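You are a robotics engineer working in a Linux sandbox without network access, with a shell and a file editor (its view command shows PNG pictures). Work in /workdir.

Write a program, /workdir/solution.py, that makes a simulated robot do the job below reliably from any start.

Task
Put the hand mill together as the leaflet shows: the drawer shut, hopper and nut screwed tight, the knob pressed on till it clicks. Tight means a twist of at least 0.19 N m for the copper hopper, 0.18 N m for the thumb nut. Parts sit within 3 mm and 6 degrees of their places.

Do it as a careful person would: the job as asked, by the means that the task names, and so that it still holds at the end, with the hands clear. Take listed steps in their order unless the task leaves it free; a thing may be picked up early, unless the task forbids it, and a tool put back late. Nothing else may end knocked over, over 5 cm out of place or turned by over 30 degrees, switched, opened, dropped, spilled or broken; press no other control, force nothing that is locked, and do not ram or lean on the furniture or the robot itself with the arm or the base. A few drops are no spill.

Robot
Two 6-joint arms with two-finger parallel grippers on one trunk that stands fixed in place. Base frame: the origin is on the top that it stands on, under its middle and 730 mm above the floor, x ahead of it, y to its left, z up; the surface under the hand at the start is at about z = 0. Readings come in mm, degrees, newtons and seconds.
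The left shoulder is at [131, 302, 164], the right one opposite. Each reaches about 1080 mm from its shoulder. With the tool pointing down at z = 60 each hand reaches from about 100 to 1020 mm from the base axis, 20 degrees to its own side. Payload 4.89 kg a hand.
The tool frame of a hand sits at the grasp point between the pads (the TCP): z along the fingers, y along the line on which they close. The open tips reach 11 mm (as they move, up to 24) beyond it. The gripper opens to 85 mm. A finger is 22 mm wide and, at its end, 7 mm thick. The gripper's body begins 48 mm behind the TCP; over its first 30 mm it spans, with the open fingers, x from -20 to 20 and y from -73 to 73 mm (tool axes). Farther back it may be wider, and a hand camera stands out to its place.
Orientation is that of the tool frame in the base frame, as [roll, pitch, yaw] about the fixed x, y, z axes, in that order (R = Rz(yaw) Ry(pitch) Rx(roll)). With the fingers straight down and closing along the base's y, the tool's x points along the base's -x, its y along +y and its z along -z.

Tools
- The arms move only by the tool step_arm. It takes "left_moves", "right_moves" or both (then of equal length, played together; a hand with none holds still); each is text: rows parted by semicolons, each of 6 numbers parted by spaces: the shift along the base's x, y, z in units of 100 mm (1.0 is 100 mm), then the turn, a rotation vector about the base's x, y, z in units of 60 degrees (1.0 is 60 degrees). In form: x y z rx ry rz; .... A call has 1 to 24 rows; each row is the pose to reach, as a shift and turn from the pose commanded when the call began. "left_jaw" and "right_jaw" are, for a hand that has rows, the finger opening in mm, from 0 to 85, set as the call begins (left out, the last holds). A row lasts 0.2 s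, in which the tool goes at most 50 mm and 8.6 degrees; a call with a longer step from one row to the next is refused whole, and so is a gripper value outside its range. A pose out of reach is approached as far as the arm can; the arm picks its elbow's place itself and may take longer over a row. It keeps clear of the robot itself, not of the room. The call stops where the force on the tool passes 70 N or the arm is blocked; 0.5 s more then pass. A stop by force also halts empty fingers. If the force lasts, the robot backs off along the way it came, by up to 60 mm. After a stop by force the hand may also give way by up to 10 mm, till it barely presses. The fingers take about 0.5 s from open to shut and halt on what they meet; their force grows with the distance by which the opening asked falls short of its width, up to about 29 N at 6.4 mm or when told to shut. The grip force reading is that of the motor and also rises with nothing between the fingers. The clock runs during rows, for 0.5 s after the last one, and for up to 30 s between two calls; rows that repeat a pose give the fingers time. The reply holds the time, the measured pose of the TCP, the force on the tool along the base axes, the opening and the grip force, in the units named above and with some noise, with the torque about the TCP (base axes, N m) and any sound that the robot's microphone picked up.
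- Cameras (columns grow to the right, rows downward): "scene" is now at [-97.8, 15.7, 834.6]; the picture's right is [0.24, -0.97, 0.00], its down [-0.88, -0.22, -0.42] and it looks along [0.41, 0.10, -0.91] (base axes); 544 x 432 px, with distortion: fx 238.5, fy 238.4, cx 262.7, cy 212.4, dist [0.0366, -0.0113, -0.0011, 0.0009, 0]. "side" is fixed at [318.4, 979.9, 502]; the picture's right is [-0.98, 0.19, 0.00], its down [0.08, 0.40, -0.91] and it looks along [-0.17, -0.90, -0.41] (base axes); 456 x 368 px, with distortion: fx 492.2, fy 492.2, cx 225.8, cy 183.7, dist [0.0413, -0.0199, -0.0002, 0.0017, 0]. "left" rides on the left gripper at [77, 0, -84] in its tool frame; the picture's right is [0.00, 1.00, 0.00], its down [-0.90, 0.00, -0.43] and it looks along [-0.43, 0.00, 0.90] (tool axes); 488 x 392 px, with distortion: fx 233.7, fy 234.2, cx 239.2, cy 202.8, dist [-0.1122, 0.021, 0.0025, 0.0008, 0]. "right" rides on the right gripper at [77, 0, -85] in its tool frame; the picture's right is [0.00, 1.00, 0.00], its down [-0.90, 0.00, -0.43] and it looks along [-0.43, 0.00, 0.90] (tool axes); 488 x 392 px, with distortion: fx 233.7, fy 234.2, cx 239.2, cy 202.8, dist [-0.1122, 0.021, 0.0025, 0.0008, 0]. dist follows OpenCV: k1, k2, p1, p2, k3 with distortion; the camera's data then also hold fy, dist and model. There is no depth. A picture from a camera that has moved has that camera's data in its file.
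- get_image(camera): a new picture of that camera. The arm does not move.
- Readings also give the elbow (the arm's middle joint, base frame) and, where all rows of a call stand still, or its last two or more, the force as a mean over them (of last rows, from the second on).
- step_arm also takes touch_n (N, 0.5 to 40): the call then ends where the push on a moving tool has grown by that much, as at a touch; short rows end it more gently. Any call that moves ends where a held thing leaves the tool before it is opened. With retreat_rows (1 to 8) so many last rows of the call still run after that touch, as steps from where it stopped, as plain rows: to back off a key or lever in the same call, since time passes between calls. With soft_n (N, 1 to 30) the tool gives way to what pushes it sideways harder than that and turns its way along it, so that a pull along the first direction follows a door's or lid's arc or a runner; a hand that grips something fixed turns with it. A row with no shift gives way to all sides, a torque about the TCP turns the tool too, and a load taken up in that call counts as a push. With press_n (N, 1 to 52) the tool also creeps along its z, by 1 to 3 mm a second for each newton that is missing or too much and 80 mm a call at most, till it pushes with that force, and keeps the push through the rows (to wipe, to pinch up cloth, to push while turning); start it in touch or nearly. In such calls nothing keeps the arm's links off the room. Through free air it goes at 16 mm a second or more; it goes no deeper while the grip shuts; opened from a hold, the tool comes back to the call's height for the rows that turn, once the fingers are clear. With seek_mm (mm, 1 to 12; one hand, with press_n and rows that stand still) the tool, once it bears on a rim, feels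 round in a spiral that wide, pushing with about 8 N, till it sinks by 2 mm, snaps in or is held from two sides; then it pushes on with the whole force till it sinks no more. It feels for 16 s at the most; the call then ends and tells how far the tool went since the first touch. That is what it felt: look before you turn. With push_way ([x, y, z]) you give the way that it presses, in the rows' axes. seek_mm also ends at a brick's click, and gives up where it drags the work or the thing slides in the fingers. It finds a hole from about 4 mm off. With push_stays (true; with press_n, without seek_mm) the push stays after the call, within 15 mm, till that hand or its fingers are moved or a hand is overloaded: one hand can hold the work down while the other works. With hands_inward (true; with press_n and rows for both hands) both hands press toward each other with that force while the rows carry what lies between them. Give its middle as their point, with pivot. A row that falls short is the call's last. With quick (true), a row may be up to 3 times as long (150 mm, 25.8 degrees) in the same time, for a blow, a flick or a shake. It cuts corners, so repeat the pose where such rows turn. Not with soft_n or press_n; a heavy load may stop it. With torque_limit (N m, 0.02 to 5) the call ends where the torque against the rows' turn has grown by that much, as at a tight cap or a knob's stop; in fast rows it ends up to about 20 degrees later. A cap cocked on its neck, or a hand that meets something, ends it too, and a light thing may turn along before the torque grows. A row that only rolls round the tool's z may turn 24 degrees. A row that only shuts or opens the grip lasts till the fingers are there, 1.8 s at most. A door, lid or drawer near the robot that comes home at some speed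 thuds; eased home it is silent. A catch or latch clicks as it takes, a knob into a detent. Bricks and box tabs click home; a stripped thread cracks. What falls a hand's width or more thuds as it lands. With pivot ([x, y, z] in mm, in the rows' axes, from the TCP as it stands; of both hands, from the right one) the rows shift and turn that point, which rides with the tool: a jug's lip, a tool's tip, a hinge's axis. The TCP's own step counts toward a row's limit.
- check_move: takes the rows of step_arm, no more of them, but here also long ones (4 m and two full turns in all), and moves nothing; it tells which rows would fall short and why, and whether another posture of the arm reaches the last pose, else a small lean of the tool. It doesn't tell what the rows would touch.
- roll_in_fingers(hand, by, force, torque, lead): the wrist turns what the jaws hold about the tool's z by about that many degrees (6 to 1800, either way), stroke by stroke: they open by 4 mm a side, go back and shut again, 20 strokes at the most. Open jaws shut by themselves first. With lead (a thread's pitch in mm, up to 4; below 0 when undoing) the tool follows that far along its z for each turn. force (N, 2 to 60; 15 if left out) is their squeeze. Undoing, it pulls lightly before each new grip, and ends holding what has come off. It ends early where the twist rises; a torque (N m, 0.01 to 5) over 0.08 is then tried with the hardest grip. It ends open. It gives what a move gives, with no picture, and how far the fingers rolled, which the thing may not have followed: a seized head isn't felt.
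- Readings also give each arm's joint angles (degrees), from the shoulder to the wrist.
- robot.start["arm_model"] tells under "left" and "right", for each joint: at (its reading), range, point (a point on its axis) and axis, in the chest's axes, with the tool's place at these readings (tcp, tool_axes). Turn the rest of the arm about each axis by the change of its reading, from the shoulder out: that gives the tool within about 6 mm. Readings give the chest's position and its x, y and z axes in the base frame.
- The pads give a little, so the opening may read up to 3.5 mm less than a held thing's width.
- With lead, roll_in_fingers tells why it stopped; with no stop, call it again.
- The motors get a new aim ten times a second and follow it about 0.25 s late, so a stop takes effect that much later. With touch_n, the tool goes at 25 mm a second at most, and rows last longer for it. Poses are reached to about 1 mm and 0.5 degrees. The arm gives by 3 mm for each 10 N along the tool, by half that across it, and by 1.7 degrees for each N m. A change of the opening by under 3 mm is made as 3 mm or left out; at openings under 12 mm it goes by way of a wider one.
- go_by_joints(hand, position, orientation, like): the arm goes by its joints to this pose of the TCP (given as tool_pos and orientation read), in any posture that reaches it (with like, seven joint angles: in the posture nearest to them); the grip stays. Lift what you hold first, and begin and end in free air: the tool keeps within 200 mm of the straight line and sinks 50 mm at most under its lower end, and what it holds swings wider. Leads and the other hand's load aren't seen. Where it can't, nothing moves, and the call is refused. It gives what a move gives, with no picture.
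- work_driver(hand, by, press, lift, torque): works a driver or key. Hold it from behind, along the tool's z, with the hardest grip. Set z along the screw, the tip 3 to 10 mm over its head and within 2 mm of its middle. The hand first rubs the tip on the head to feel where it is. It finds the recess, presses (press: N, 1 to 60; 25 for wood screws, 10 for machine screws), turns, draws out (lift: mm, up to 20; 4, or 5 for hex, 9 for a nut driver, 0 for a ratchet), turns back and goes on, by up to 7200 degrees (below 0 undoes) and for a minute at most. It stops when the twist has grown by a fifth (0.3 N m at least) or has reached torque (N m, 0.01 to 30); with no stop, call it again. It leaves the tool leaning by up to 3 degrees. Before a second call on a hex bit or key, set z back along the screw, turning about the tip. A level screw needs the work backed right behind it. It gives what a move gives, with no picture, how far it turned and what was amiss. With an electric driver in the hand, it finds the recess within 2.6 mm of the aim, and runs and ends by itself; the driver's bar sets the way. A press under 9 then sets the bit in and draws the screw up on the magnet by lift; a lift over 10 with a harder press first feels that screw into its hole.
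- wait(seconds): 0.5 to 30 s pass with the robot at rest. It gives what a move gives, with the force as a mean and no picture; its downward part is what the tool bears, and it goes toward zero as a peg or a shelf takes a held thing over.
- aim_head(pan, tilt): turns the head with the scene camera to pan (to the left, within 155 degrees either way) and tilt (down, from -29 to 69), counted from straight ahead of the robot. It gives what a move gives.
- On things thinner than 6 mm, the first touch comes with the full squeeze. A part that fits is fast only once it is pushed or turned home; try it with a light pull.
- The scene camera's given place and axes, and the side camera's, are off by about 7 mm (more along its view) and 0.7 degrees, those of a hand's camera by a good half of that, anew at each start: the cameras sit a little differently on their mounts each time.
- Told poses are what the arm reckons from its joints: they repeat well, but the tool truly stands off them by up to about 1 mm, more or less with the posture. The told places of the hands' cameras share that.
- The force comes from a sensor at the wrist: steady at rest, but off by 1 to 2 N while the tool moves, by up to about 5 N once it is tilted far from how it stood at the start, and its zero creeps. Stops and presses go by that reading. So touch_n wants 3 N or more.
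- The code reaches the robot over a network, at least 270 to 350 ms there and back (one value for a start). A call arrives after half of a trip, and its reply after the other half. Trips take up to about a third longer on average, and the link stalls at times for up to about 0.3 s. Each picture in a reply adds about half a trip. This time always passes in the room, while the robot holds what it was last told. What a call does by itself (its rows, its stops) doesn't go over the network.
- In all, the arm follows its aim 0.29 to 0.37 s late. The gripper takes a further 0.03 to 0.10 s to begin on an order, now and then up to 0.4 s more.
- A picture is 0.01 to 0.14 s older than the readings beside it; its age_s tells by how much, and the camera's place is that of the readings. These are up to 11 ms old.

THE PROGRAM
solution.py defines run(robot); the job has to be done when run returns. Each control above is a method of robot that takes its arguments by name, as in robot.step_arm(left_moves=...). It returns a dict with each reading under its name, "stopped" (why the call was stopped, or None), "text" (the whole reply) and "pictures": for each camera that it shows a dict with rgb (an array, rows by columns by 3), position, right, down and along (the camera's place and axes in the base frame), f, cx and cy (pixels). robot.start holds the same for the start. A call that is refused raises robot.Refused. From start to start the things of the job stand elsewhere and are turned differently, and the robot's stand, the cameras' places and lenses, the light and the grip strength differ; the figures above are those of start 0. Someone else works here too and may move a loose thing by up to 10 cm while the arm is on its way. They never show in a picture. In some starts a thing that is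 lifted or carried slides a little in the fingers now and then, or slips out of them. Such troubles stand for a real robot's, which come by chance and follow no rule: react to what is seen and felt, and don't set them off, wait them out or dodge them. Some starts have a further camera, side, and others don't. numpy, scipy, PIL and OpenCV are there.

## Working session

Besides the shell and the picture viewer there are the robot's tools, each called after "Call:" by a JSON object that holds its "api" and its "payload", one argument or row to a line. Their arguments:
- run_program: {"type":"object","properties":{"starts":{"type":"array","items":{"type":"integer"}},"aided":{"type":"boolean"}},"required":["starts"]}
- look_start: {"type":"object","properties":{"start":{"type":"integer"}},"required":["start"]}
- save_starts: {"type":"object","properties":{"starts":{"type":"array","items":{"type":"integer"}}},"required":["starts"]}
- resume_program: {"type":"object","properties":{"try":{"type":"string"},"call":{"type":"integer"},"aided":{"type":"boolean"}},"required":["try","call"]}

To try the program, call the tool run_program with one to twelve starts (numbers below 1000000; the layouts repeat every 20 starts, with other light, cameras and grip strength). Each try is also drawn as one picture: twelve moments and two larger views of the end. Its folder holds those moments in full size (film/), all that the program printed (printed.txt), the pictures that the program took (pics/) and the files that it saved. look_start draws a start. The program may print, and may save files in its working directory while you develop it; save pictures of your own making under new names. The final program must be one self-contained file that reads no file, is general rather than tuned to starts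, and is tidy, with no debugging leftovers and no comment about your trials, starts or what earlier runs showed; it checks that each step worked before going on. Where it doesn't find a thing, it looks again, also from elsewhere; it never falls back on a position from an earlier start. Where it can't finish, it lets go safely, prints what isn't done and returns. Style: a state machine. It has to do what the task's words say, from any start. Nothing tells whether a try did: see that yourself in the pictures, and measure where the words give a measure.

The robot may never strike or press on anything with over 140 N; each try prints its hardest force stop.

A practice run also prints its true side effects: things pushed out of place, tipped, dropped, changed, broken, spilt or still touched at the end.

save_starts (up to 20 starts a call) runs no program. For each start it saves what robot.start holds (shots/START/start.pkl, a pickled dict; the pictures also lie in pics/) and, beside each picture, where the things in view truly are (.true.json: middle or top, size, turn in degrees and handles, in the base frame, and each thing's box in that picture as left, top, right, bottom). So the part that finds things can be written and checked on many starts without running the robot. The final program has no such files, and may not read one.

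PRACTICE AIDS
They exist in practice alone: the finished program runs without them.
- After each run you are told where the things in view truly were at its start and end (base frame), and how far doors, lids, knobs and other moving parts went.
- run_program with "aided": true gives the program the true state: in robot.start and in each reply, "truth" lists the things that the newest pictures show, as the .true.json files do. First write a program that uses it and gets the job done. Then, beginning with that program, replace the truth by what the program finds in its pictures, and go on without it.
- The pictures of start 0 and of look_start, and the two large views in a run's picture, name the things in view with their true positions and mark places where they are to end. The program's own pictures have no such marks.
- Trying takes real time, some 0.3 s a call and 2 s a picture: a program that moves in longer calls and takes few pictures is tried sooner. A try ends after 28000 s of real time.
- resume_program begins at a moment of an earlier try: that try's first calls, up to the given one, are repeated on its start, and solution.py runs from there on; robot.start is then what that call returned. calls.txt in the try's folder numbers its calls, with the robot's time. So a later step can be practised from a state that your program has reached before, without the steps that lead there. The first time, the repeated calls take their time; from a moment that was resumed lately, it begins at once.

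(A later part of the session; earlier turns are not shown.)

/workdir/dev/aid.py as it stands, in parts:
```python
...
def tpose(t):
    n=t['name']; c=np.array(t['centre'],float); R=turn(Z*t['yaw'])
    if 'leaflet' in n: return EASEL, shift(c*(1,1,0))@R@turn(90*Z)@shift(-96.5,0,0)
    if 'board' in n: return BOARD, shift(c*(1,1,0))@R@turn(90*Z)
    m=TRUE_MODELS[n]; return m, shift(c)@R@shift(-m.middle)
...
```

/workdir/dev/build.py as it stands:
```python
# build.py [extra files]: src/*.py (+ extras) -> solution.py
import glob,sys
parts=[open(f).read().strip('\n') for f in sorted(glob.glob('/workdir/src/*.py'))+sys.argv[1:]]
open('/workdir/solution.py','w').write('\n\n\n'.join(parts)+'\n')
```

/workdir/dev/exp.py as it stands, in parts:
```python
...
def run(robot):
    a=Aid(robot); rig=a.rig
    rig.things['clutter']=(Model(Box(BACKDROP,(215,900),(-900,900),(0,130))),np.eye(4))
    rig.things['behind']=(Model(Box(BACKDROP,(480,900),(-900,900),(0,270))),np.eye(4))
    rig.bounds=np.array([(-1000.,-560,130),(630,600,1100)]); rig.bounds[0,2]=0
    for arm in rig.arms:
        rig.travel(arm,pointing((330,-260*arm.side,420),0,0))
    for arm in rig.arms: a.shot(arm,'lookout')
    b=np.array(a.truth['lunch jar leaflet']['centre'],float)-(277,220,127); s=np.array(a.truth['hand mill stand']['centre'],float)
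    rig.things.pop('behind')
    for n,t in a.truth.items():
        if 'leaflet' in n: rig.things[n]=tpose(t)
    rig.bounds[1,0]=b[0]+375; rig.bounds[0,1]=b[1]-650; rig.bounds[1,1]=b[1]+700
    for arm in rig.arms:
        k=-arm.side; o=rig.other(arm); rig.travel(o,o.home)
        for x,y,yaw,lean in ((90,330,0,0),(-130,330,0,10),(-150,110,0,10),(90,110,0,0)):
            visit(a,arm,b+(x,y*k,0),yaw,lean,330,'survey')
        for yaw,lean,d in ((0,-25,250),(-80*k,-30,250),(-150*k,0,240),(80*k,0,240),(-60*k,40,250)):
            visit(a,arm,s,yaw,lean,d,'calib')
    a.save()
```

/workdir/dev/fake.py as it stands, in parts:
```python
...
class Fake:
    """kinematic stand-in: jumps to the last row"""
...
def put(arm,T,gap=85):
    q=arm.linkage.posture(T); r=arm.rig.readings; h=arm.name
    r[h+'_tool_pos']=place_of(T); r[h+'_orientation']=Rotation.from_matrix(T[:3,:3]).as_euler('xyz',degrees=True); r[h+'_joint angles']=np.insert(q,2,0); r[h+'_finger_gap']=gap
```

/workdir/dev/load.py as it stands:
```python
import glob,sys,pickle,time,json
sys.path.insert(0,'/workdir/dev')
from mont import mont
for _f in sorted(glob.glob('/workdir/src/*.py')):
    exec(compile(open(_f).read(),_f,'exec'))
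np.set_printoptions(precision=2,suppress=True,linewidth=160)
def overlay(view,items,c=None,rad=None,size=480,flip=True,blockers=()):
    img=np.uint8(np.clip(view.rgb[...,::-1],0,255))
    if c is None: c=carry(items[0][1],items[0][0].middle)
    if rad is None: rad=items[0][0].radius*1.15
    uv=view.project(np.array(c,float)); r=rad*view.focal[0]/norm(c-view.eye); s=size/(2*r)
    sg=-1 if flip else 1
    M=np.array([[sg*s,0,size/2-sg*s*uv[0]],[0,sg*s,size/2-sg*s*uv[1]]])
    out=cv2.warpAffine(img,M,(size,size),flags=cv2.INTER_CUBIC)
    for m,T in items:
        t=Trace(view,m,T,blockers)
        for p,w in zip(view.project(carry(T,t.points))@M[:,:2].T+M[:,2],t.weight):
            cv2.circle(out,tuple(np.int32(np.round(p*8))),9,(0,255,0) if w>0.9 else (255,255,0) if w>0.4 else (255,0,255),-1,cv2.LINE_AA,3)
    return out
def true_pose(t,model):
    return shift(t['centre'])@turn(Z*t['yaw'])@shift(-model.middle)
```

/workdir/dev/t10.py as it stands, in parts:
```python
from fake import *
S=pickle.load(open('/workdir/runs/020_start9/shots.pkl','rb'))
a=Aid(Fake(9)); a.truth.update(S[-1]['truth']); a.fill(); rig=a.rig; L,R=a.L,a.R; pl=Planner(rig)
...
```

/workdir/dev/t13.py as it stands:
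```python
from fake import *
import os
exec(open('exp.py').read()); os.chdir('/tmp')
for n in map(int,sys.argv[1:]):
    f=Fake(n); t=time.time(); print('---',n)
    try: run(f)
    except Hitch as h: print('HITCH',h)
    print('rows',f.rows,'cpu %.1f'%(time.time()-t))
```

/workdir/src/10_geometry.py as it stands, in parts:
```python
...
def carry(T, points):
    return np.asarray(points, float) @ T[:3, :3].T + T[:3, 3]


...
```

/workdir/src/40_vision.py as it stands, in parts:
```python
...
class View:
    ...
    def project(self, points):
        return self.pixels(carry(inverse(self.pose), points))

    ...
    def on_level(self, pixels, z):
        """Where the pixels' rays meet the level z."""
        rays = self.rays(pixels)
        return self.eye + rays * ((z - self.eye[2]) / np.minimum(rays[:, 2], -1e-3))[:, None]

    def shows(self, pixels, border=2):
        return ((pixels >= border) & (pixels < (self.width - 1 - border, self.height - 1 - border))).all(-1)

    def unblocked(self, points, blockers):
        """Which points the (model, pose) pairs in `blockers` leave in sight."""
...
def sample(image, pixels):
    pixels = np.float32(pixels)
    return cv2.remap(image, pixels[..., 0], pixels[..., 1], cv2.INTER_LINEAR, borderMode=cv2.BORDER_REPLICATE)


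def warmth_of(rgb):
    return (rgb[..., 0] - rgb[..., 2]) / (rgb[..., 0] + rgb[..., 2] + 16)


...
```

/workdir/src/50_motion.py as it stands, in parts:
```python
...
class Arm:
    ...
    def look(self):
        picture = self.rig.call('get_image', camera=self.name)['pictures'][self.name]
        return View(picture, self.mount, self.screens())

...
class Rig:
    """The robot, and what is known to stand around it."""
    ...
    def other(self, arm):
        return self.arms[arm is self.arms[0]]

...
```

View /workdir/pics/a.png

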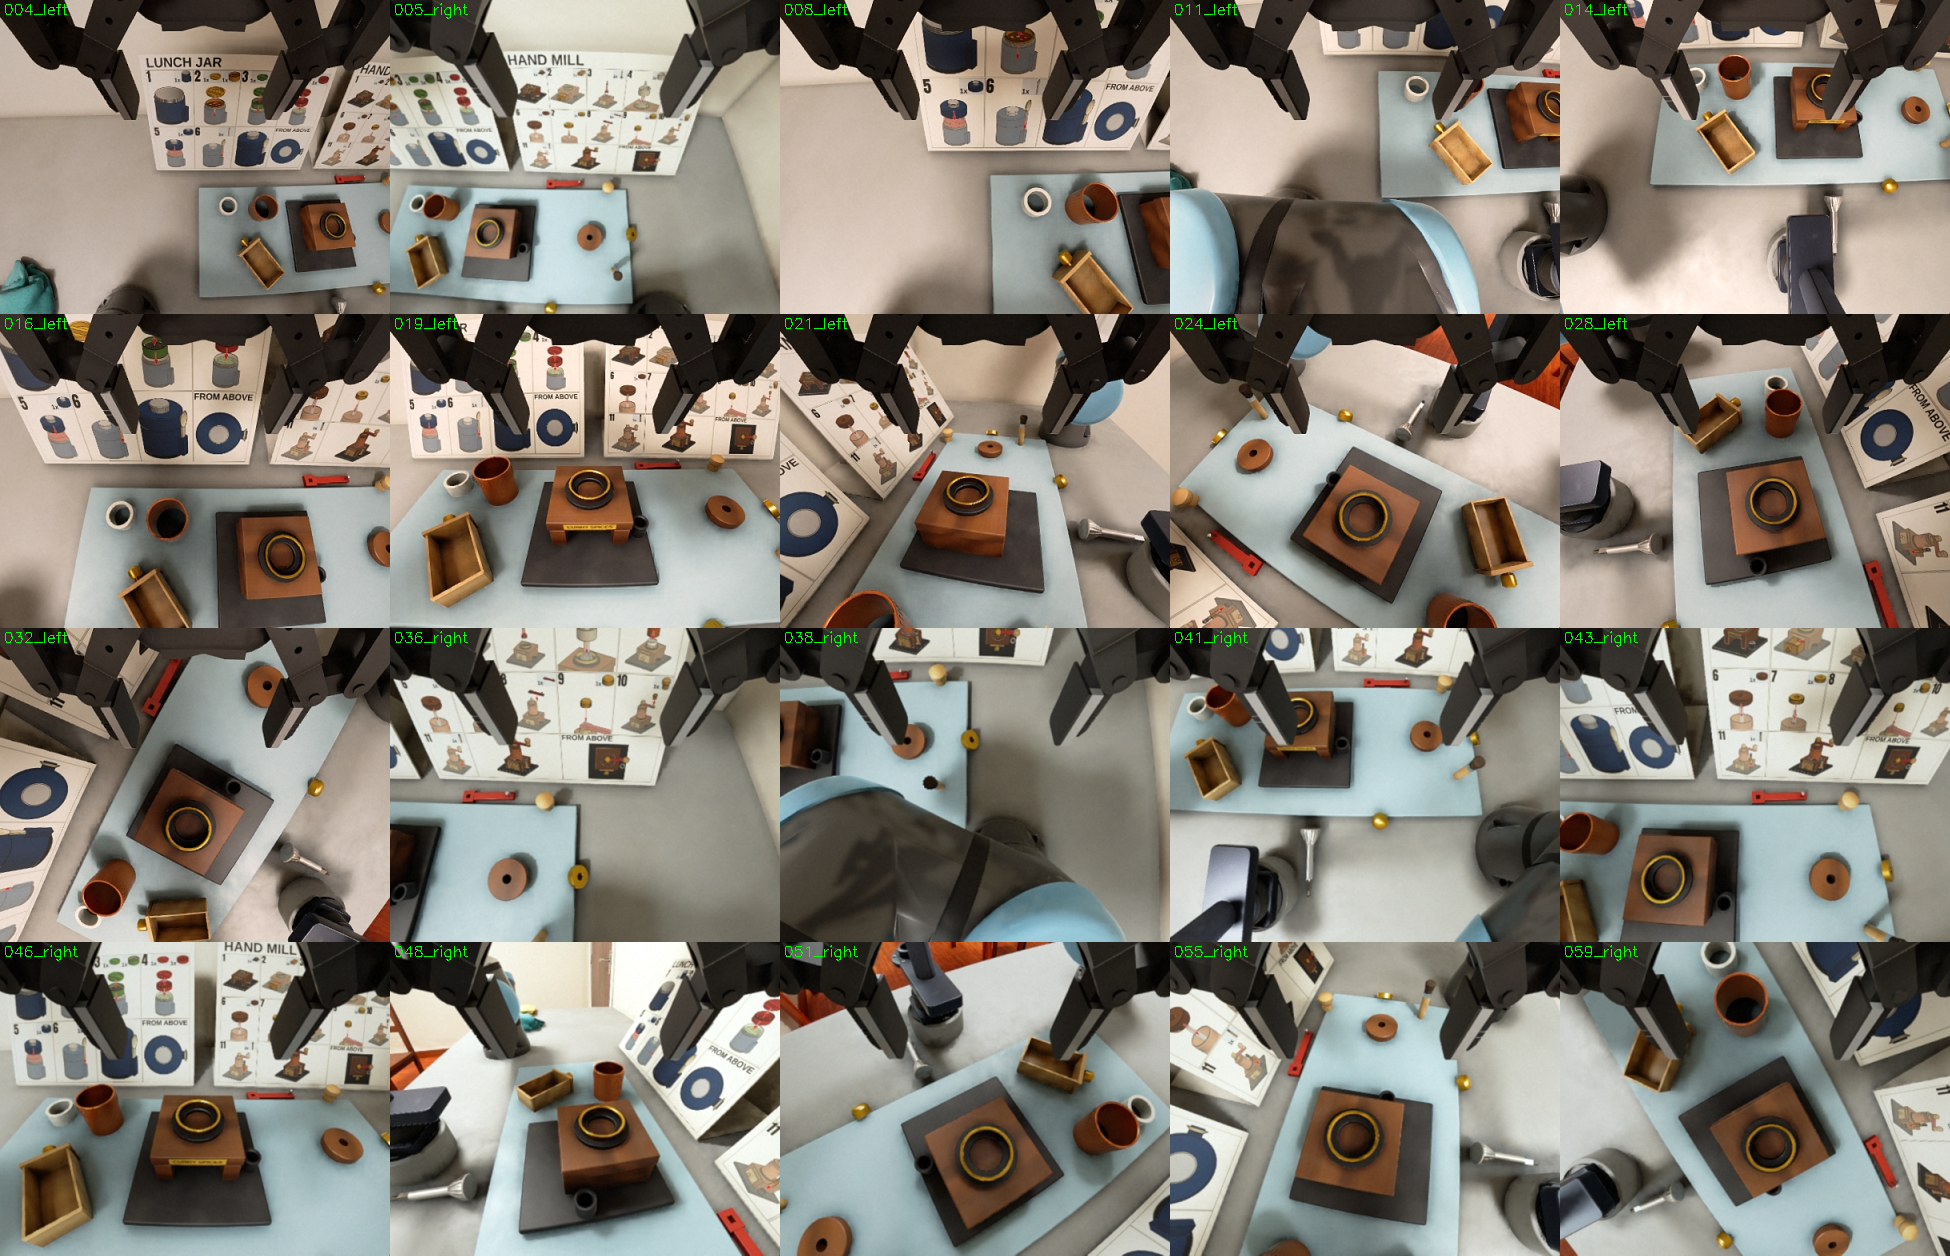

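```bash
cd /workdir && sed -i "s/((90,330,0,0),(-130,330,0,10),(-150,110,0,10),(90,110,0,0))/((50,330,0,0),(-60,330,90*k,0),(-190,100,-30*k,10),(-100,290,-150*k,5))/; s/(-60\*k,40,250)/(-60*k,30,250)/; s/((0,-25,250),(-80\*k,-30,250),(-150\*k,0,240),(80\*k,0,240),/((-150*k,0,240),(-80*k,-30,250),(0,-25,250),(80*k,0,240),/" dev/exp.py && python3 dev/build.py dev/aid.py dev/const9.py dev/exp.py && cd dev && python3 t13.py $(seq 0 18) | grep -v ^rows | tr '\n' ';'
```

```text
--- 0;left survey 90 0 changed 0 0 -10;left survey -150 5 changed 0 40 10;right survey 150 5 NO VIEW;right calib 60 30 changed 0 -20 0;--- 1;--- 2;--- 3;left survey 90 0 changed 0 0 -10;left survey -150 5 changed 0 40 10;right survey 150 5 NO VIEW;right calib 60 30 changed 0 -20 0;--- 4;--- 5;left survey -150 5 changed 0 0 -10;right survey -90 0 changed 0 -20 -10;right survey 150 5 changed 0 -40 10;--- 6;--- 7;left survey 90 0 changed 0 20 -10;left survey -150 5 changed 0 20 10;right survey 150 5 changed 0 0 -10;--- 8;--- 9;left survey -150 5 changed 0 -20 -10;right survey 150 5 changed 0 0 -10;right calib 60 30 changed 0 0 -10;--- 10;--- 11;left survey -150 5 changed 0 -20 -10;right survey 150 5 changed 0 -20 -10;right calib 60 30 changed 0 0 -10;--- 12;--- 13;left calib -60 30 changed 0 0 -10;right survey 150 5 changed 0 -20 10;--- 14;left survey -150 5 changed 0 0 -10;right survey -90 0 changed 0 -20 -10;right survey 150 5 changed 0 -40 10;--- 15;left survey 90 0 changed 0 20 -10;left survey -150 5 changed 0 20 10;right survey 150 5 changed 0 0 -10;right calib 0 -25 changed 0 0 10;--- 16;left survey -150 5 changed 0 -20 -10;right survey 150 5 changed 0 -20 -10;right calib 60 30 changed 0 0 -10;--- 17;--- 18;left survey -150 5 changed 0 0 -10;left calib -60 30 changed 0 -20 0;right survey -90 0 changed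 0 0 -10;right survey 150 5 changed 0 -40 10;
```

Call:
{"api": "run_program", "payload": {
  "starts": [20,21,22,23,24,25,26,27,28,30],
  "aided": true
}}

```text
start 20: the program ran to its end; ended at 87 s after 42 calls; force stops 0; side effects: none; picture: runs/034_start20/film.png
truly, at the start (base frame, mm): hand mill stand middle [296.0, 102.0, 50.0], turned -91.0 degrees; spice drawer middle [250.0, 253.0, 30.0], turned -91.0 degrees; cone spindle middle [197.0, 369.0, 67.0], turned -167.0 degrees; grinding ring middle [258.0, 422.0, 21.0], turned 0.0 degrees; hopper lid middle [309.0, -52.0, 21.0], turned 80.0 degrees; setting collar middle [426.0, -210.0, 13.0], turned -171.0 degrees; mill crank middle [447.0, 159.0, 11.0], turned -90.0 degrees; mill brush middle [234.0, -165.0, 51.0], turned -91.0 degrees; copper hopper middle [400.0, 292.0, 42.0], turned 33.0 degrees; thumb nut middle [278.0, -161.0, 21.0], turned 9.0 degrees; crank knob middle [139.0, -170.0, 14.0], turned -102.0 degrees; hand mill leaflet middle [577.0, -120.0, 133.0], turned -90.0 degrees; lunch jar leaflet middle [577.0, 320.0, 133.0], turned -90.0 degrees; blue board middle [296.0, 102.0, 6.0], turned -91.0 degrees
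truly, at the end (base frame, mm): hand mill stand middle [296.0, 102.0, 50.0], turned -91.0 degrees; spice drawer middle [250.0, 253.0, 30.0], turned -91.0 degrees; cone spindle middle [197.0, 369.0, 67.0], turned -167.0 degrees; grinding ring middle [258.0, 422.0, 21.0], turned 0.0 degrees; hopper lid middle [309.0, -52.0, 21.0], turned 80.0 degrees; setting collar middle [426.0, -210.0, 13.0], turned -171.0 degrees; mill crank middle [447.0, 159.0, 11.0], turned -90.0 degrees; mill brush middle [234.0, -165.0, 51.0], turned -91.0 degrees; copper hopper middle [400.0, 292.0, 42.0], turned 33.0 degrees; thumb nut middle [278.0, -161.0, 21.0], turned 9.0 degrees; crank knob middle [139.0, -170.0, 14.0], turned -102.0 degrees; blue board middle [296.0, 102.0, 6.0], turned -91.0 degrees; lunch jar leaflet middle [577.0, 320.0, 133.0], turned -90.0 degrees; hand mill leaflet middle [577.0, -120.0, 133.0], turned -90.0 degrees
left survey 90 0 changed 0 0 -10
left survey -150 5 changed 0 40 10
right survey 150 5 NO VIEW
right calib 60 30 changed 0 -20 0

start 21: the program ran to its end; ended at 93 s after 44 calls; force stops 0; side effects: none; picture: runs/034_start21/film.png
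truly, at the start (base frame, mm): hand mill stand middle [350.0, -50.0, 50.0], turned -90.0 degrees; spice drawer middle [302.0, 100.0, 30.0], turned -90.0 degrees; cone spindle middle [357.0, 346.0, 10.0], turned 172.0 degrees; grinding ring middle [424.0, 240.0, 24.0], turned 11.0 degrees; hopper lid middle [477.0, -227.0, 21.0], turned 20.0 degrees; setting collar middle [341.0, -365.0, 14.0], turned -48.0 degrees; mill crank middle [350.0, -192.0, 23.0], turned -54.0 degrees; mill brush middle [290.0, -318.0, 51.0], turned -90.0 degrees; copper hopper middle [430.0, 100.0, 42.0], turned -90.0 degrees; thumb nut middle [448.0, -348.0, 21.0], turned -36.0 degrees; crank knob middle [199.0, -282.0, 13.0], turned 127.0 degrees; lunch jar leaflet middle [627.0, 170.0, 133.0], turned -90.0 degrees; hand mill leaflet middle [627.0, -270.0, 133.0], turned -90.0 degrees
truly, at the end (base frame, mm): hand mill stand middle [350.0, -50.0, 50.0], turned -90.0 degrees; spice drawer middle [302.0, 100.0, 30.0], turned -90.0 degrees; cone spindle middle [357.0, 346.0, 10.0], turned 172.0 degrees; grinding ring middle [424.0, 240.0, 24.0], turned 11.0 degrees; hopper lid middle [477.0, -227.0, 21.0], turned 20.0 degrees; setting collar middle [341.0, -365.0, 14.0], turned -48.0 degrees; mill crank middle [350.0, -192.0, 23.0], turned -54.0 degrees; mill brush middle [290.0, -318.0, 51.0], turned -90.0 degrees; copper hopper middle [430.0, 100.0, 42.0], turned -90.0 degrees; thumb nut middle [448.0, -348.0, 21.0], turned -36.0 degrees; crank knob middle [199.0, -282.0, 13.0], turned 127.0 degrees; blue board middle [350.0, -50.0, 6.0], turned -90.0 degrees; lunch jar leaflet middle [627.0, 170.0, 133.0], turned -90.0 degrees; hand mill leaflet middle [627.0, -270.0, 133.0],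 turned -90.0 degrees

start 22: the program ran to its end; ended at 94 s after 44 calls; force stops 0; side effects: none; picture: runs/034_start22/film.png
truly, at the start (base frame, mm): hand mill stand middle [350.0, -50.0, 50.0], turned -90.0 degrees; spice drawer middle [297.0, 126.0, 30.0], turned 125.0 degrees; cone spindle middle [396.0, 338.0, 10.0], turned 1.0 degrees; grinding ring middle [443.0, 185.0, 24.0], turned -115.0 degrees; hopper lid middle [488.0, -209.0, 18.0], turned -83.0 degrees; setting collar middle [226.0, -74.0, 17.0], turned -146.0 degrees; mill crank middle [306.0, -215.0, 23.0], turned -96.0 degrees; mill brush middle [290.0, -318.0, 51.0], turned -90.0 degrees; copper hopper middle [426.0, 86.0, 42.0], turned 19.0 degrees; thumb nut middle [390.0, -335.0, 21.0], turned -112.0 degrees; crank knob middle [498.0, -338.0, 13.0], turned -87.0 degrees; hand mill leaflet middle [627.0, -270.0, 133.0], turned -90.0 degrees; lunch jar leaflet middle [627.0, 170.0, 133.0], turned -90.0 degrees; blue board middle [350.0, -50.0, 6.0], turned -90.0 degrees
truly, at the end (base frame, mm): hand mill stand middle [350.0, -50.0, 50.0], turned -90.0 degrees; spice drawer middle [297.0, 126.0, 30.0], turned 125.0 degrees; cone spindle middle [396.0, 338.0, 10.0], turned 1.0 degrees; grinding ring middle [443.0, 185.0, 24.0], turned -115.0 degrees; hopper lid middle [488.0, -209.0, 18.0], turned -83.0 degrees; setting collar middle [226.0, -74.0, 17.0], turned -146.0 degrees; mill crank middle [306.0, -215.0, 23.0], turned -96.0 degrees; mill brush middle [290.0, -318.0, 51.0], turned -90.0 degrees; copper hopper middle [426.0, 86.0, 42.0], turned 19.0 degrees; thumb nut middle [390.0, -335.0, 21.0], turned -112.0 degrees; crank knob middle [498.0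, -338.0, 13.0], turned -87.0 degrees; blue board middle [350.0, -50.0, 6.0], turned -90.0 degrees; lunch jar leaflet middle [627.0, 170.0, 133.0], turned -90.0 degrees; hand mill leaflet middle [627.0, -270.0, 133.0], turned -90.0 degrees

start 23: the program ran to its end; ended at 88 s after 42 calls; force stops 0; side effects: none; picture: runs/034_start23/film.png
truly, at the start (base frame, mm): hand mill stand middle [300.0, 100.0, 50.0], turned -90.0 degrees; spice drawer middle [252.0, 250.0, 30.0], turned -90.0 degrees; cone spindle middle [212.0, 405.0, 67.0], turned -31.0 degrees; grinding ring middle [370.0, 394.0, 24.0], turned 69.0 degrees; hopper lid middle [417.0, -46.0, 21.0], turned 152.0 degrees; setting collar middle [163.0, -27.0, 13.0], turned 21.0 degrees; mill crank middle [295.0, -73.0, 23.0], turned -90.0 degrees; mill brush middle [240.0, -168.0, 51.0], turned -90.0 degrees; copper hopper middle [380.0, 250.0, 42.0], turned -90.0 degrees; thumb nut middle [384.0, -129.0, 21.0], turned -158.0 degrees; crank knob middle [280.0, -222.0, 16.0], turned 131.0 degrees; lunch jar leaflet middle [577.0, 320.0, 133.0], turned -90.0 degrees; hand mill leaflet middle [575.0, -127.0, 133.0], turned -92.0 degrees; blue board middle [300.0, 100.0, 6.0], turned -90.0 degrees
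truly, at the end (base frame, mm): hand mill stand middle [300.0, 100.0, 50.0], turned -90.0 degrees; spice drawer middle [252.0, 250.0, 30.0], turned -90.0 degrees; cone spindle middle [212.0, 405.0, 67.0], turned -31.0 degrees; grinding ring middle [370.0, 394.0, 24.0], turned 69.0 degrees; hopper lid middle [417.0, -46.0, 21.0], turned 152.0 degrees; setting collar middle [163.0, -27.0, 13.0], turned 21.0 degrees; mill crank middle [295.0, -73.0, 23.0], turned -90.0 degrees; mill brush middle [240.0, -168.0, 51.0], turned -90.0 degrees; copper hopper middle [380.0, 250.0, 42.0], turned -90.0 degrees; thumb nut middle [384.0, -129.0, 21.0], turned -158.0 degrees; crank knob middle [280.0, -222.0, 16.0], turned 131.0 degrees; blue board middle [300.0, 100.0, 6.0], turned -90.0 degrees; lunch jar leaflet middle [577.0, 320.0, 133.0], turned -90.0 degrees; hand mill leaflet middle [575.0, -127.0, 133.0], turned -92.0 degrees
left survey 90 0 changed 0 0 -10
left survey -150 5 changed 0 40 10
right survey 150 5 NO VIEW
right calib 60 30 changed 0 -20 0

start 24: the program ran to its end; ended at 95 s after 44 calls; force stops 0; side effects: none; picture: runs/034_start24/film.png
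truly, at the start (base frame, mm): hand mill stand middle [343.0, 7.0, 50.0], turned -90.0 degrees; spice drawer middle [296.0, 157.0, 30.0], turned -90.0 degrees; cone spindle middle [258.0, 284.0, 67.0], turned -47.0 degrees; grinding ring middle [392.0, 304.0, 24.0], turned 117.0 degrees; hopper lid middle [441.0, -131.0, 21.0], turned -108.0 degrees; setting collar middle [428.0, -287.0, 17.0], turned 75.0 degrees; mill crank middle [467.0, 92.0, 23.0], turned 82.0 degrees; mill brush middle [281.0, -261.0, 51.0], turned -90.0 degrees; copper hopper middle [488.0, 195.0, 39.0], turned -177.0 degrees; thumb nut middle [220.0, -47.0, 21.0], turned 117.0 degrees; crank knob middle [190.0, -224.0, 13.0], turned -89.0 degrees; lunch jar leaflet middle [627.0, 220.0, 133.0], turned -90.0 degrees; hand mill leaflet middle [604.0, -225.0, 133.0], turned -92.0 degrees
truly, at the end (base frame, mm): hand mill stand middle [343.0, 7.0, 50.0], turned -90.0 degrees; spice drawer middle [296.0, 157.0, 30.0], turned -90.0 degrees; cone spindle middle [258.0, 284.0, 67.0], turned -47.0 degrees; grinding ring middle [392.0, 304.0, 24.0], turned 117.0 degrees; hopper lid middle [441.0, -131.0, 21.0], turned -108.0 degrees; setting collar middle [428.0, -287.0, 17.0], turned 75.0 degrees; mill crank middle [467.0, 92.0, 23.0], turned 82.0 degrees; mill brush middle [281.0, -261.0, 51.0], turned -90.0 degrees; copper hopper middle [488.0, 195.0, 39.0], turned -177.0 degrees; thumb nut middle [220.0, -47.0, 21.0], turned 117.0 degrees; crank knob middle [190.0, -224.0, 13.0], turned -89.0 degrees; blue board middle [343.0, 7.0, 6.0], turned -90.0 degrees; lunch jar leaflet middle [627.0, 220.0, 133.0], turned -90.0 degrees; hand mill leaflet middle [604.0, -225.0, 133.0], turned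 -92.0 degrees

start 25: the program ran to its end; ended at 91 s after 45 calls; force stops 0; side effects: none; picture: runs/034_start25/film.png
truly, at the start (base frame, mm): hand mill stand middle [250.0, -50.0, 50.0], turned -90.0 degrees; spice drawer middle [202.0, 100.0, 30.0], turned -90.0 degrees; cone spindle middle [224.0, 346.0, 10.0], turned 178.0 degrees; grinding ring middle [229.0, 187.0, 24.0], turned -79.0 degrees; hopper lid middle [322.0, -264.0, 21.0], turned -26.0 degrees; setting collar middle [121.0, -137.0, 17.0], turned -115.0 degrees; mill crank middle [221.0, -231.0, 23.0], turned 104.0 degrees; mill brush middle [190.0, -318.0, 51.0], turned -90.0 degrees; copper hopper middle [342.0, 101.0, 42.0], turned -113.0 degrees; thumb nut middle [79.0, 152.0, 9.0], turned -103.0 degrees; crank knob middle [251.0, -324.0, 28.0], turned -19.0 degrees; hand mill leaflet middle [506.0, -335.0, 133.0], turned -87.0 degrees; lunch jar leaflet middle [527.0, 170.0, 133.0], turned -90.0 degrees
truly, at the end (base frame, mm): hand mill stand middle [250.0, -50.0, 50.0], turned -90.0 degrees; spice drawer middle [202.0, 100.0, 30.0], turned -90.0 degrees; cone spindle middle [224.0, 346.0, 10.0], turned 178.0 degrees; grinding ring middle [229.0, 187.0, 24.0], turned -79.0 degrees; hopper lid middle [322.0, -264.0, 21.0], turned -26.0 degrees; setting collar middle [121.0, -137.0, 17.0], turned -115.0 degrees; mill crank middle [221.0, -231.0, 23.0], turned 104.0 degrees; mill brush middle [190.0, -318.0, 51.0], turned -90.0 degrees; copper hopper middle [342.0, 101.0, 42.0], turned -113.0 degrees; thumb nut middle [79.0, 152.0, 9.0], turned -103.0 degrees; crank knob middle [251.0, -324.0, 28.0], turned -19.0 degrees; blue board middle [250.0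, -50.0, 6.0], turned -90.0 degrees; lunch jar leaflet middle [527.0, 170.0, 133.0], turned -90.0 degrees; hand mill leaflet middle [506.0, -335.0, 133.0], turned -87.0 degrees
left survey -150 5 changed 0 0 -10
right survey -90 0 changed 0 -20 -10
right survey 150 5 changed 0 -40 10

start 26: the program ran to its end; ended at 92 s after 44 calls; force stops 0; side effects: none; picture: runs/034_start26/film.png
truly, at the start (base frame, mm): hand mill stand middle [350.0, 50.0, 50.0], turned -90.0 degrees; spice drawer middle [302.0, 200.0, 30.0], turned -90.0 degrees; cone spindle middle [435.0, 353.0, 67.0], turned 124.0 degrees; grinding ring middle [297.0, 303.0, 24.0], turned -161.0 degrees; hopper lid middle [458.0, -123.0, 21.0], turned -114.0 degrees; setting collar middle [366.0, -252.0, 17.0], turned -35.0 degrees; mill crank middle [345.0, -123.0, 23.0], turned -90.0 degrees; mill brush middle [290.0, -218.0, 51.0], turned -90.0 degrees; copper hopper middle [423.0, 266.0, 42.0], turned -130.0 degrees; thumb nut middle [518.0, -222.0, 9.0], turned -129.0 degrees; crank knob middle [206.0, -58.0, 16.0], turned 91.0 degrees; hand mill leaflet middle [627.0, -170.0, 133.0], turned -90.0 degrees; lunch jar leaflet middle [627.0, 270.0, 133.0], turned -90.0 degrees; blue board middle [350.0, 50.0, 6.0], turned -90.0 degrees
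truly, at the end (base frame, mm): hand mill stand middle [350.0, 50.0, 50.0], turned -90.0 degrees; spice drawer middle [302.0, 200.0, 30.0], turned -90.0 degrees; cone spindle middle [435.0, 353.0, 67.0], turned 124.0 degrees; grinding ring middle [297.0, 303.0, 24.0], turned -161.0 degrees; hopper lid middle [458.0, -123.0, 21.0], turned -114.0 degrees; setting collar middle [366.0, -252.0, 17.0], turned -35.0 degrees; mill crank middle [345.0, -123.0, 23.0], turned -90.0 degrees; mill brush middle [290.0, -218.0, 51.0], turned -90.0 degrees; copper hopper middle [423.0, 266.0, 42.0], turned -130.0 degrees; thumb nut middle [518.0, -222.0, 9.0], turned -129.0 degrees; crank knob middle [206.0, -58.0, 16.0], turned 91.0 degrees; blue board middle [350.0, 50.0, 6.0], turned -90.0 degrees; lunch jar leaflet middle [627.0, 270.0, 133.0], turned -90.0 degrees; hand mill leaflet middle [627.0, -170.0, 133.0], turned -90.0 degrees

start 27: the program ran to its end; ended at 94 s after 45 calls; force stops 0; side effects: none; picture: runs/034_start27/film.png
truly, at the start (base frame, mm): hand mill stand middle [250.0, 53.0, 50.0], turned -91.0 degrees; spice drawer middle [219.0, 221.0, 30.0], turned 86.0 degrees; cone spindle middle [170.0, 350.0, 67.0], turned 54.0 degrees; grinding ring middle [271.0, 309.0, 24.0], turned -8.0 degrees; hopper lid middle [315.0, -104.0, 21.0], turned -167.0 degrees; setting collar middle [111.0, -128.0, 14.0], turned 62.0 degrees; mill crank middle [241.0, -120.0, 23.0], turned -91.0 degrees; mill brush middle [185.0, -213.0, 51.0], turned -91.0 degrees; copper hopper middle [337.0, 234.0, 42.0], turned -97.0 degrees; thumb nut middle [115.0, -242.0, 21.0], turned 139.0 degrees; crank knob middle [131.0, 62.0, 28.0], turned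 24.0 degrees; lunch jar leaflet middle [527.0, 270.0, 133.0], turned -90.0 degrees; hand mill leaflet middle [514.0, -189.0, 133.0], turned -86.0 degrees; blue board middle [250.0, 53.0, 6.0], turned -91.0 degrees
truly, at the end (base frame, mm): hand mill stand middle [250.0, 53.0, 50.0], turned -91.0 degrees; spice drawer middle [219.0, 221.0, 30.0], turned 86.0 degrees; cone spindle middle [170.0, 350.0, 67.0], turned 54.0 degrees; grinding ring middle [271.0, 309.0, 24.0], turned -8.0 degrees; hopper lid middle [315.0, -104.0, 21.0], turned -167.0 degrees; setting collar middle [111.0, -128.0, 14.0], turned 62.0 degrees; mill crank middle [241.0, -120.0, 23.0], turned -91.0 degrees; mill brush middle [185.0, -213.0, 51.0], turned -91.0 degrees; copper hopper middle [337.0, 234.0, 42.0], turned -97.0 degrees; thumb nut middle [115.0, -242.0, 21.0], turned 139.0 degrees; crank knob middle [131.0, 62.0, 28.0], turned 24.0 degrees; blue board middle [250.0, 53.0, 6.0], turned -91.0 degrees; lunch jar leaflet middle [527.0, 270.0, 133.0], turned -90.0 degrees; hand mill leaflet middle [514.0, -189.0, 133.0], turned -86.0 degrees
left survey 90 0 changed 0 20 -10
left survey -150 5 changed 0 20 10
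right survey 150 5 changed 0 0 -10

start 28: the program ran to its end; ended at 91 s after 44 calls; force stops 0; side effects: none; picture: runs/034_start28/film.png
truly, at the start (base frame, mm): hand mill stand middle [281.0, 8.0, 50.0], turned -15.0 degrees; spice drawer middle [253.0, 161.0, 30.0], turned -92.0 degrees; cone spindle middle [282.0, 245.0, 67.0], turned -83.0 degrees; grinding ring middle [264.0, 310.0, 24.0], turned 62.0 degrees; hopper lid middle [278.0, -145.0, 21.0], turned 14.0 degrees; setting collar middle [157.0, -151.0, 15.0], turned 122.0 degrees; mill crank middle [418.0, 2.0, 23.0], turned -100.0 degrees; mill brush middle [228.0, -257.0, 51.0], turned -92.0 degrees; copper hopper middle [360.0, 172.0, 42.0], turned -72.0 degrees; thumb nut middle [212.0, -123.0, 21.0], turned -92.0 degrees; crank knob middle [188.0, -248.0, 28.0], turned -81.0 degrees; lunch jar leaflet middle [577.0, 220.0, 133.0], turned -90.0 degrees; hand mill leaflet middle [556.0, -276.0, 133.0], turned -88.0 degrees; blue board middle [296.0, 10.0, 6.0], turned -92.0 degrees
truly, at the end (base frame, mm): hand mill stand middle [281.0, 8.0, 50.0], turned -15.0 degrees; spice drawer middle [253.0, 161.0, 30.0], turned -92.0 degrees; cone spindle middle [282.0, 245.0, 67.0], turned -83.0 degrees; grinding ring middle [264.0, 310.0, 24.0], turned 62.0 degrees; hopper lid middle [278.0, -145.0, 21.0], turned 14.0 degrees; setting collar middle [157.0, -151.0, 15.0], turned 122.0 degrees; mill crank middle [418.0, 2.0, 23.0], turned -100.0 degrees; mill brush middle [228.0, -257.0, 51.0], turned -92.0 degrees; copper hopper middle [360.0, 172.0, 42.0], turned -72.0 degrees; thumb nut middle [212.0, -123.0, 21.0], turned -92.0 degrees; crank knob middle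 [188.0, -248.0, 28.0], turned -81.0 degrees; blue board middle [296.0, 10.0, 6.0], turned -92.0 degrees; lunch jar leaflet middle [577.0, 220.0, 133.0], turned -90.0 degrees; hand mill leaflet middle [556.0, -276.0, 133.0], turned -88.0 degrees

start 30: the program ran to its end; ended at 96 s after 44 calls; force stops 0; side effects: none; picture: runs/034_start30/film.png
truly, at the start (base frame, mm): hand mill stand middle [406.0, -58.0, 50.0], turned -172.0 degrees; spice drawer middle [302.0, 100.0, 30.0], turned -90.0 degrees; cone spindle middle [237.0, 187.0, 67.0], turned 104.0 degrees; grinding ring middle [342.0, 229.0, 24.0], turned 76.0 degrees; hopper lid middle [474.0, -226.0, 21.0], turned 5.0 degrees; setting collar middle [215.0, -213.0, 14.0], turned -155.0 degrees; mill crank middle [345.0, -223.0, 23.0], turned -90.0 degrees; mill brush middle [290.0, -318.0, 51.0], turned -90.0 degrees; copper hopper middle [463.0, 100.0, 42.0], turned -68.0 degrees; thumb nut middle [234.0, -327.0, 21.0], turned -76.0 degrees; crank knob middle [186.0, -154.0, 13.0], turned 91.0 degrees; hand mill leaflet middle [627.0, -270.0, 133.0], turned -90.0 degrees; lunch jar leaflet middle [627.0, 170.0, 133.0], turned -90.0 degrees; blue board middle [350.0, -50.0, 6.0], turned -90.0 degrees
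truly, at the end (base frame, mm): hand mill stand middle [406.0, -58.0, 50.0], turned -172.0 degrees; spice drawer middle [302.0, 100.0, 30.0], turned -90.0 degrees; cone spindle middle [237.0, 187.0, 67.0], turned 104.0 degrees; grinding ring middle [342.0, 229.0, 24.0], turned 76.0 degrees; hopper lid middle [474.0, -226.0, 21.0], turned 5.0 degrees; setting collar middle [215.0, -213.0, 14.0], turned -155.0 degrees; mill crank middle [345.0, -223.0, 23.0], turned -90.0 degrees; mill brush middle [290.0, -318.0, 51.0], turned -90.0 degrees; copper hopper middle [463.0, 100.0, 42.0], turned -68.0 degrees; thumb nut middle [234.0, -327.0, 21.0], turned -76.0 degrees; crank knob middle [186.0, -154.0, 13.0], turned 91.0 degrees; blue board middle [350.0, -50.0, 6.0], turned -90.0 degrees; lunch jar leaflet middle [627.0, 170.0, 133.0], turned -90.0 degrees; hand mill leaflet middle [627.0, -270.0, 133.0], turned -90.0 degrees
```

```bash
cd /workdir/dev && cat > data.py <<'EOF'
from fake import *
def dataset(path):
    """returns rig, views(list with .tag,.cam), truth"""
    shots=pickle.load(open(glob.glob(f'/workdir/runs/{path}')[0]+'/shots.pkl','rb'))
    rig=Rig(Fake(9)); views=[]
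    for p in shots:
        arm=[a for a in rig.arms if a.name==p['cam']][0]
        put(arm,p['T'],p['gap']); put(rig.other(arm),p['oT'],p['ogap'])
        rig.robot.get_image=lambda camera,p=p: dict(pictures={camera:p})
        v=arm.look(); v.tag=p['tag']; v.cam=p['cam']; v.arm=arm; v.pic=p; views.append(v)
    return rig,views,shots[-1]['truth']
SETS=['033_start1','033_start14']+[f'034_start{n}' for n in (20,21,22,23,24,25,26,27,28,30)]
EOF
cat > t14.py <<'EOF'
from data import *
for s in SETS:
    rig,views,truth=dataset(s)
    for cam in ('left','right'):
        vs=[v for v in views if v.cam==cam]
        out=[]
        v=vs[0]; g=np.mgrid[4:v.width:8,4:v.height:8].reshape(2,-1).T.astype(float); P=v.on_level(g,0); ok=v.unblocked(P,[])&(P[:,0]<450)&(abs(P[:,1])<600)
        med=np.median(sample(v.rgb,g[ok][None])[0],0); gain=med.mean()/med
        b=np.array(truth['lunch jar leaflet']['centre'])-(277,220,133)
        row=[f'{s[-2:]} {cam:5s} gain {gain}']
        for nm,pts in (('table',[b+(-170,y,0) for y in range(-200,200,20)]+[b+(0,y,0) for y in (-400,400)]),('board',[b+(x,y,12) for y in range(-290,290,20) for x in (-110,-50,50,110)])):
            c=[]
            for v in vs:
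                pts=np.array(pts,float); px=v.project(pts); ok=v.shows(px)&v.unblocked(pts,[])
                if ok.any(): c.append(sample(v.rgb,px[ok][None])[0]*gain)
            c=np.vstack(c); row.append(f'{nm} w{np.median(warmth_of(c)):.2f} L{np.median(c.mean(1)):.0f}')
        for n in ('spice drawer','copper hopper','hopper lid','setting collar','mill crank','thumb nut','crank knob','hand mill stand'):
            t=truth[n]
            if t['tilt']>5: row.append('   -     '); continue
            m,T=tpose(t); c=[]
            for v in vs[1:]:
                pts=carry(T,m.hull*0.8+0.2*m.middle); px=v.project(pts); ok=v.shows(px)&v.unblocked(pts,[])
                if ok.sum()>10: c.append(sample(v.rgb,px[ok][None])[0]*gain)
            if not c: row.append('   -     '); continue
            c=np.vstack(c); c=c[warmth_of(c)>0.2]; 
            if not len(c): row.append('   -     '); continue
            row.append('%.2f,%.2f'%(np.median(warmth_of(c)),np.median((c[:,1]-c[:,2])/(c[:,0]-c[:,2]))))
        print(' '.join(row))
EOF
python3 t14.py
```

```text
t1 left  gain [0.99 0.98 1.04] table w0.01 L145 board w-0.08 L131 0.43,0.52 0.59,0.32 0.47,0.37    -      0.56,0.08 0.57,0.66    -      0.42,0.37
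t1 right gain [0.94 0.99 1.08] table w0.00 L153 board w-0.10 L170 0.40,0.53 0.57,0.34 0.41,0.39    -      0.51,0.08 0.64,0.70    -      0.35,0.37
14 left  gain [0.96 0.99 1.06] table w0.04 L158 board w-0.05 L142 0.47,0.49 0.59,0.30 0.47,0.38    -      0.58,0.10    -      0.34,0.52 0.43,0.36
14 right gain [0.97 0.98 1.05] table w-0.01 L162 board w-0.09 L158 0.46,0.53 0.60,0.35 0.40,0.39    -      0.53,0.09    -      0.27,0.59 0.38,0.38
20 left  gain [1.02 0.98 1.  ] table w0.01 L161 board w-0.06 L163 0.38,0.52 0.54,0.33 0.41,0.38    -      0.52,0.08 0.57,0.66    -      0.40,0.37
20 right gain [1.   0.98 1.02] table w-0.01 L166 board w-0.09 L180 0.40,0.53 0.55,0.34 0.38,0.38    -      0.49,0.07 0.65,0.69    -      0.37,0.38
21 left  gain [1.02 0.98 1.01] table w0.02 L146 board w-0.07 L125 0.43,0.51 0.59,0.30 0.47,0.34    -      0.56,0.07 0.67,0.65    -      0.44,0.34
21 right gain [0.94 1.   1.07] table w-0.00 L150 board w-0.10 L164 0.39,0.54 0.56,0.34 0.41,0.40    -      0.50,0.07 0.66,0.69    -      0.36,0.38
22 left  gain [0.97 0.99 1.04] table w0.03 L159 board w-0.04 L123 0.44,0.51 0.60,0.31    -      0.59,0.68 0.54,0.08 0.48,0.66    -      0.44,0.36
22 right gain [0.94 1.   1.06] table w0.01 L150 board w-0.08 L161 0.44,0.52 0.52,0.33    -      0.60,0.69 0.47,0.07 0.67,0.70    -      0.34,0.36
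23 left  gain [1.02 0.99 0.99] table w0.05 L111 board w-0.06 L131 0.46,0.49 0.57,0.30 0.47,0.34    -      0.55,0.07 0.61,0.65 0.33,0.53 0.43,0.34
23 right gain [0.97 0.98 1.06] table w0.02 L128 board w-0.08 L124 0.40,0.51 0.52,0.35 0.41,0.38    -      0.54,0.07 0.62,0.69 0.31,0.54 0.40,0.37
24 left  gain [0.99 0.99 1.03] table w0.06 L149 board w-0.04 L137 0.47,0.52    -      0.50,0.36 0.63,0.65 0.58,0.11 0.68,0.66    -      0.47,0.38
24 right gain [0.96 0.97 1.07] table w0.01 L119 board w-0.10 L164 0.44,0.53    -      0.39,0.39 0.64,0.70 0.48,0.10 0.68,0.70    -      0.36,0.38
25 left  gain [1.08 0.98 0.95] table w0.05 L153 board w-0.04 L141 0.39,0.49 0.59,0.31 0.47,0.35 0.57,0.67 0.56,0.07    -      0.33,0.51 0.44,0.34
25 right gain [1.03 0.98 1.  ] table w-0.00 L193 board w-0.08 L189 0.39,0.53 0.57,0.34 0.38,0.37 0.52,0.70 0.51,0.06    -      0.29,0.54 0.37,0.36
26 left  gain [0.97 0.98 1.05] table w0.03 L141 board w-0.07 L135 0.48,0.50 0.56,0.33 0.48,0.34 0.64,0.66 0.57,0.08    -      0.35,0.53 0.45,0.35
26 right gain [0.93 0.99 1.1 ] table w0.05 L99 board w-0.10 L150 0.40,0.55 0.57,0.38 0.40,0.39 0.66,0.69 0.53,0.08    -      0.36,0.55 0.40,0.39
27 left  gain [0.97 0.99 1.05] table w0.02 L136 board w-0.06 L121 0.44,0.51 0.61,0.32 0.47,0.37    -      0.59,0.09 0.46,0.68 0.32,0.53 0.44,0.36
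27 right gain [0.94 0.99 1.07] table w-0.04 L187 board w-0.11 L156 0.35,0.55 0.54,0.36 0.39,0.40    -      0.52,0.07 0.51,0.72 0.30,0.57 0.40,0.39
28 left  gain [1.05 0.97 0.98] table w0.06 L152 board w-0.02 L140 0.44,0.49 0.61,0.29 0.47,0.36    -      0.57,0.09 0.63,0.63 0.32,0.52 0.45,0.35
28 right gain [0.97 0.99 1.05] table w-0.02 L138 board w-0.10 L129 0.37,0.56 0.58,0.34 0.37,0.39    -      0.52,0.08 0.66,0.71 0.27,0.60 0.38,0.39
30 left  gain [1.06 0.99 0.96] table w0.04 L156 board w-0.04 L134 0.40,0.51 0.60,0.30 0.46,0.36    -      0.56,0.07 0.50,0.65    -      0.44,0.36
30 right gain [1.03 0.98 0.99] table w0.01 L141 board w-0.07 L178 0.38,0.52 0.54,0.34 0.38,0.37    -      0.51,0.06 0.63,0.69    -      0.35,0.35
```

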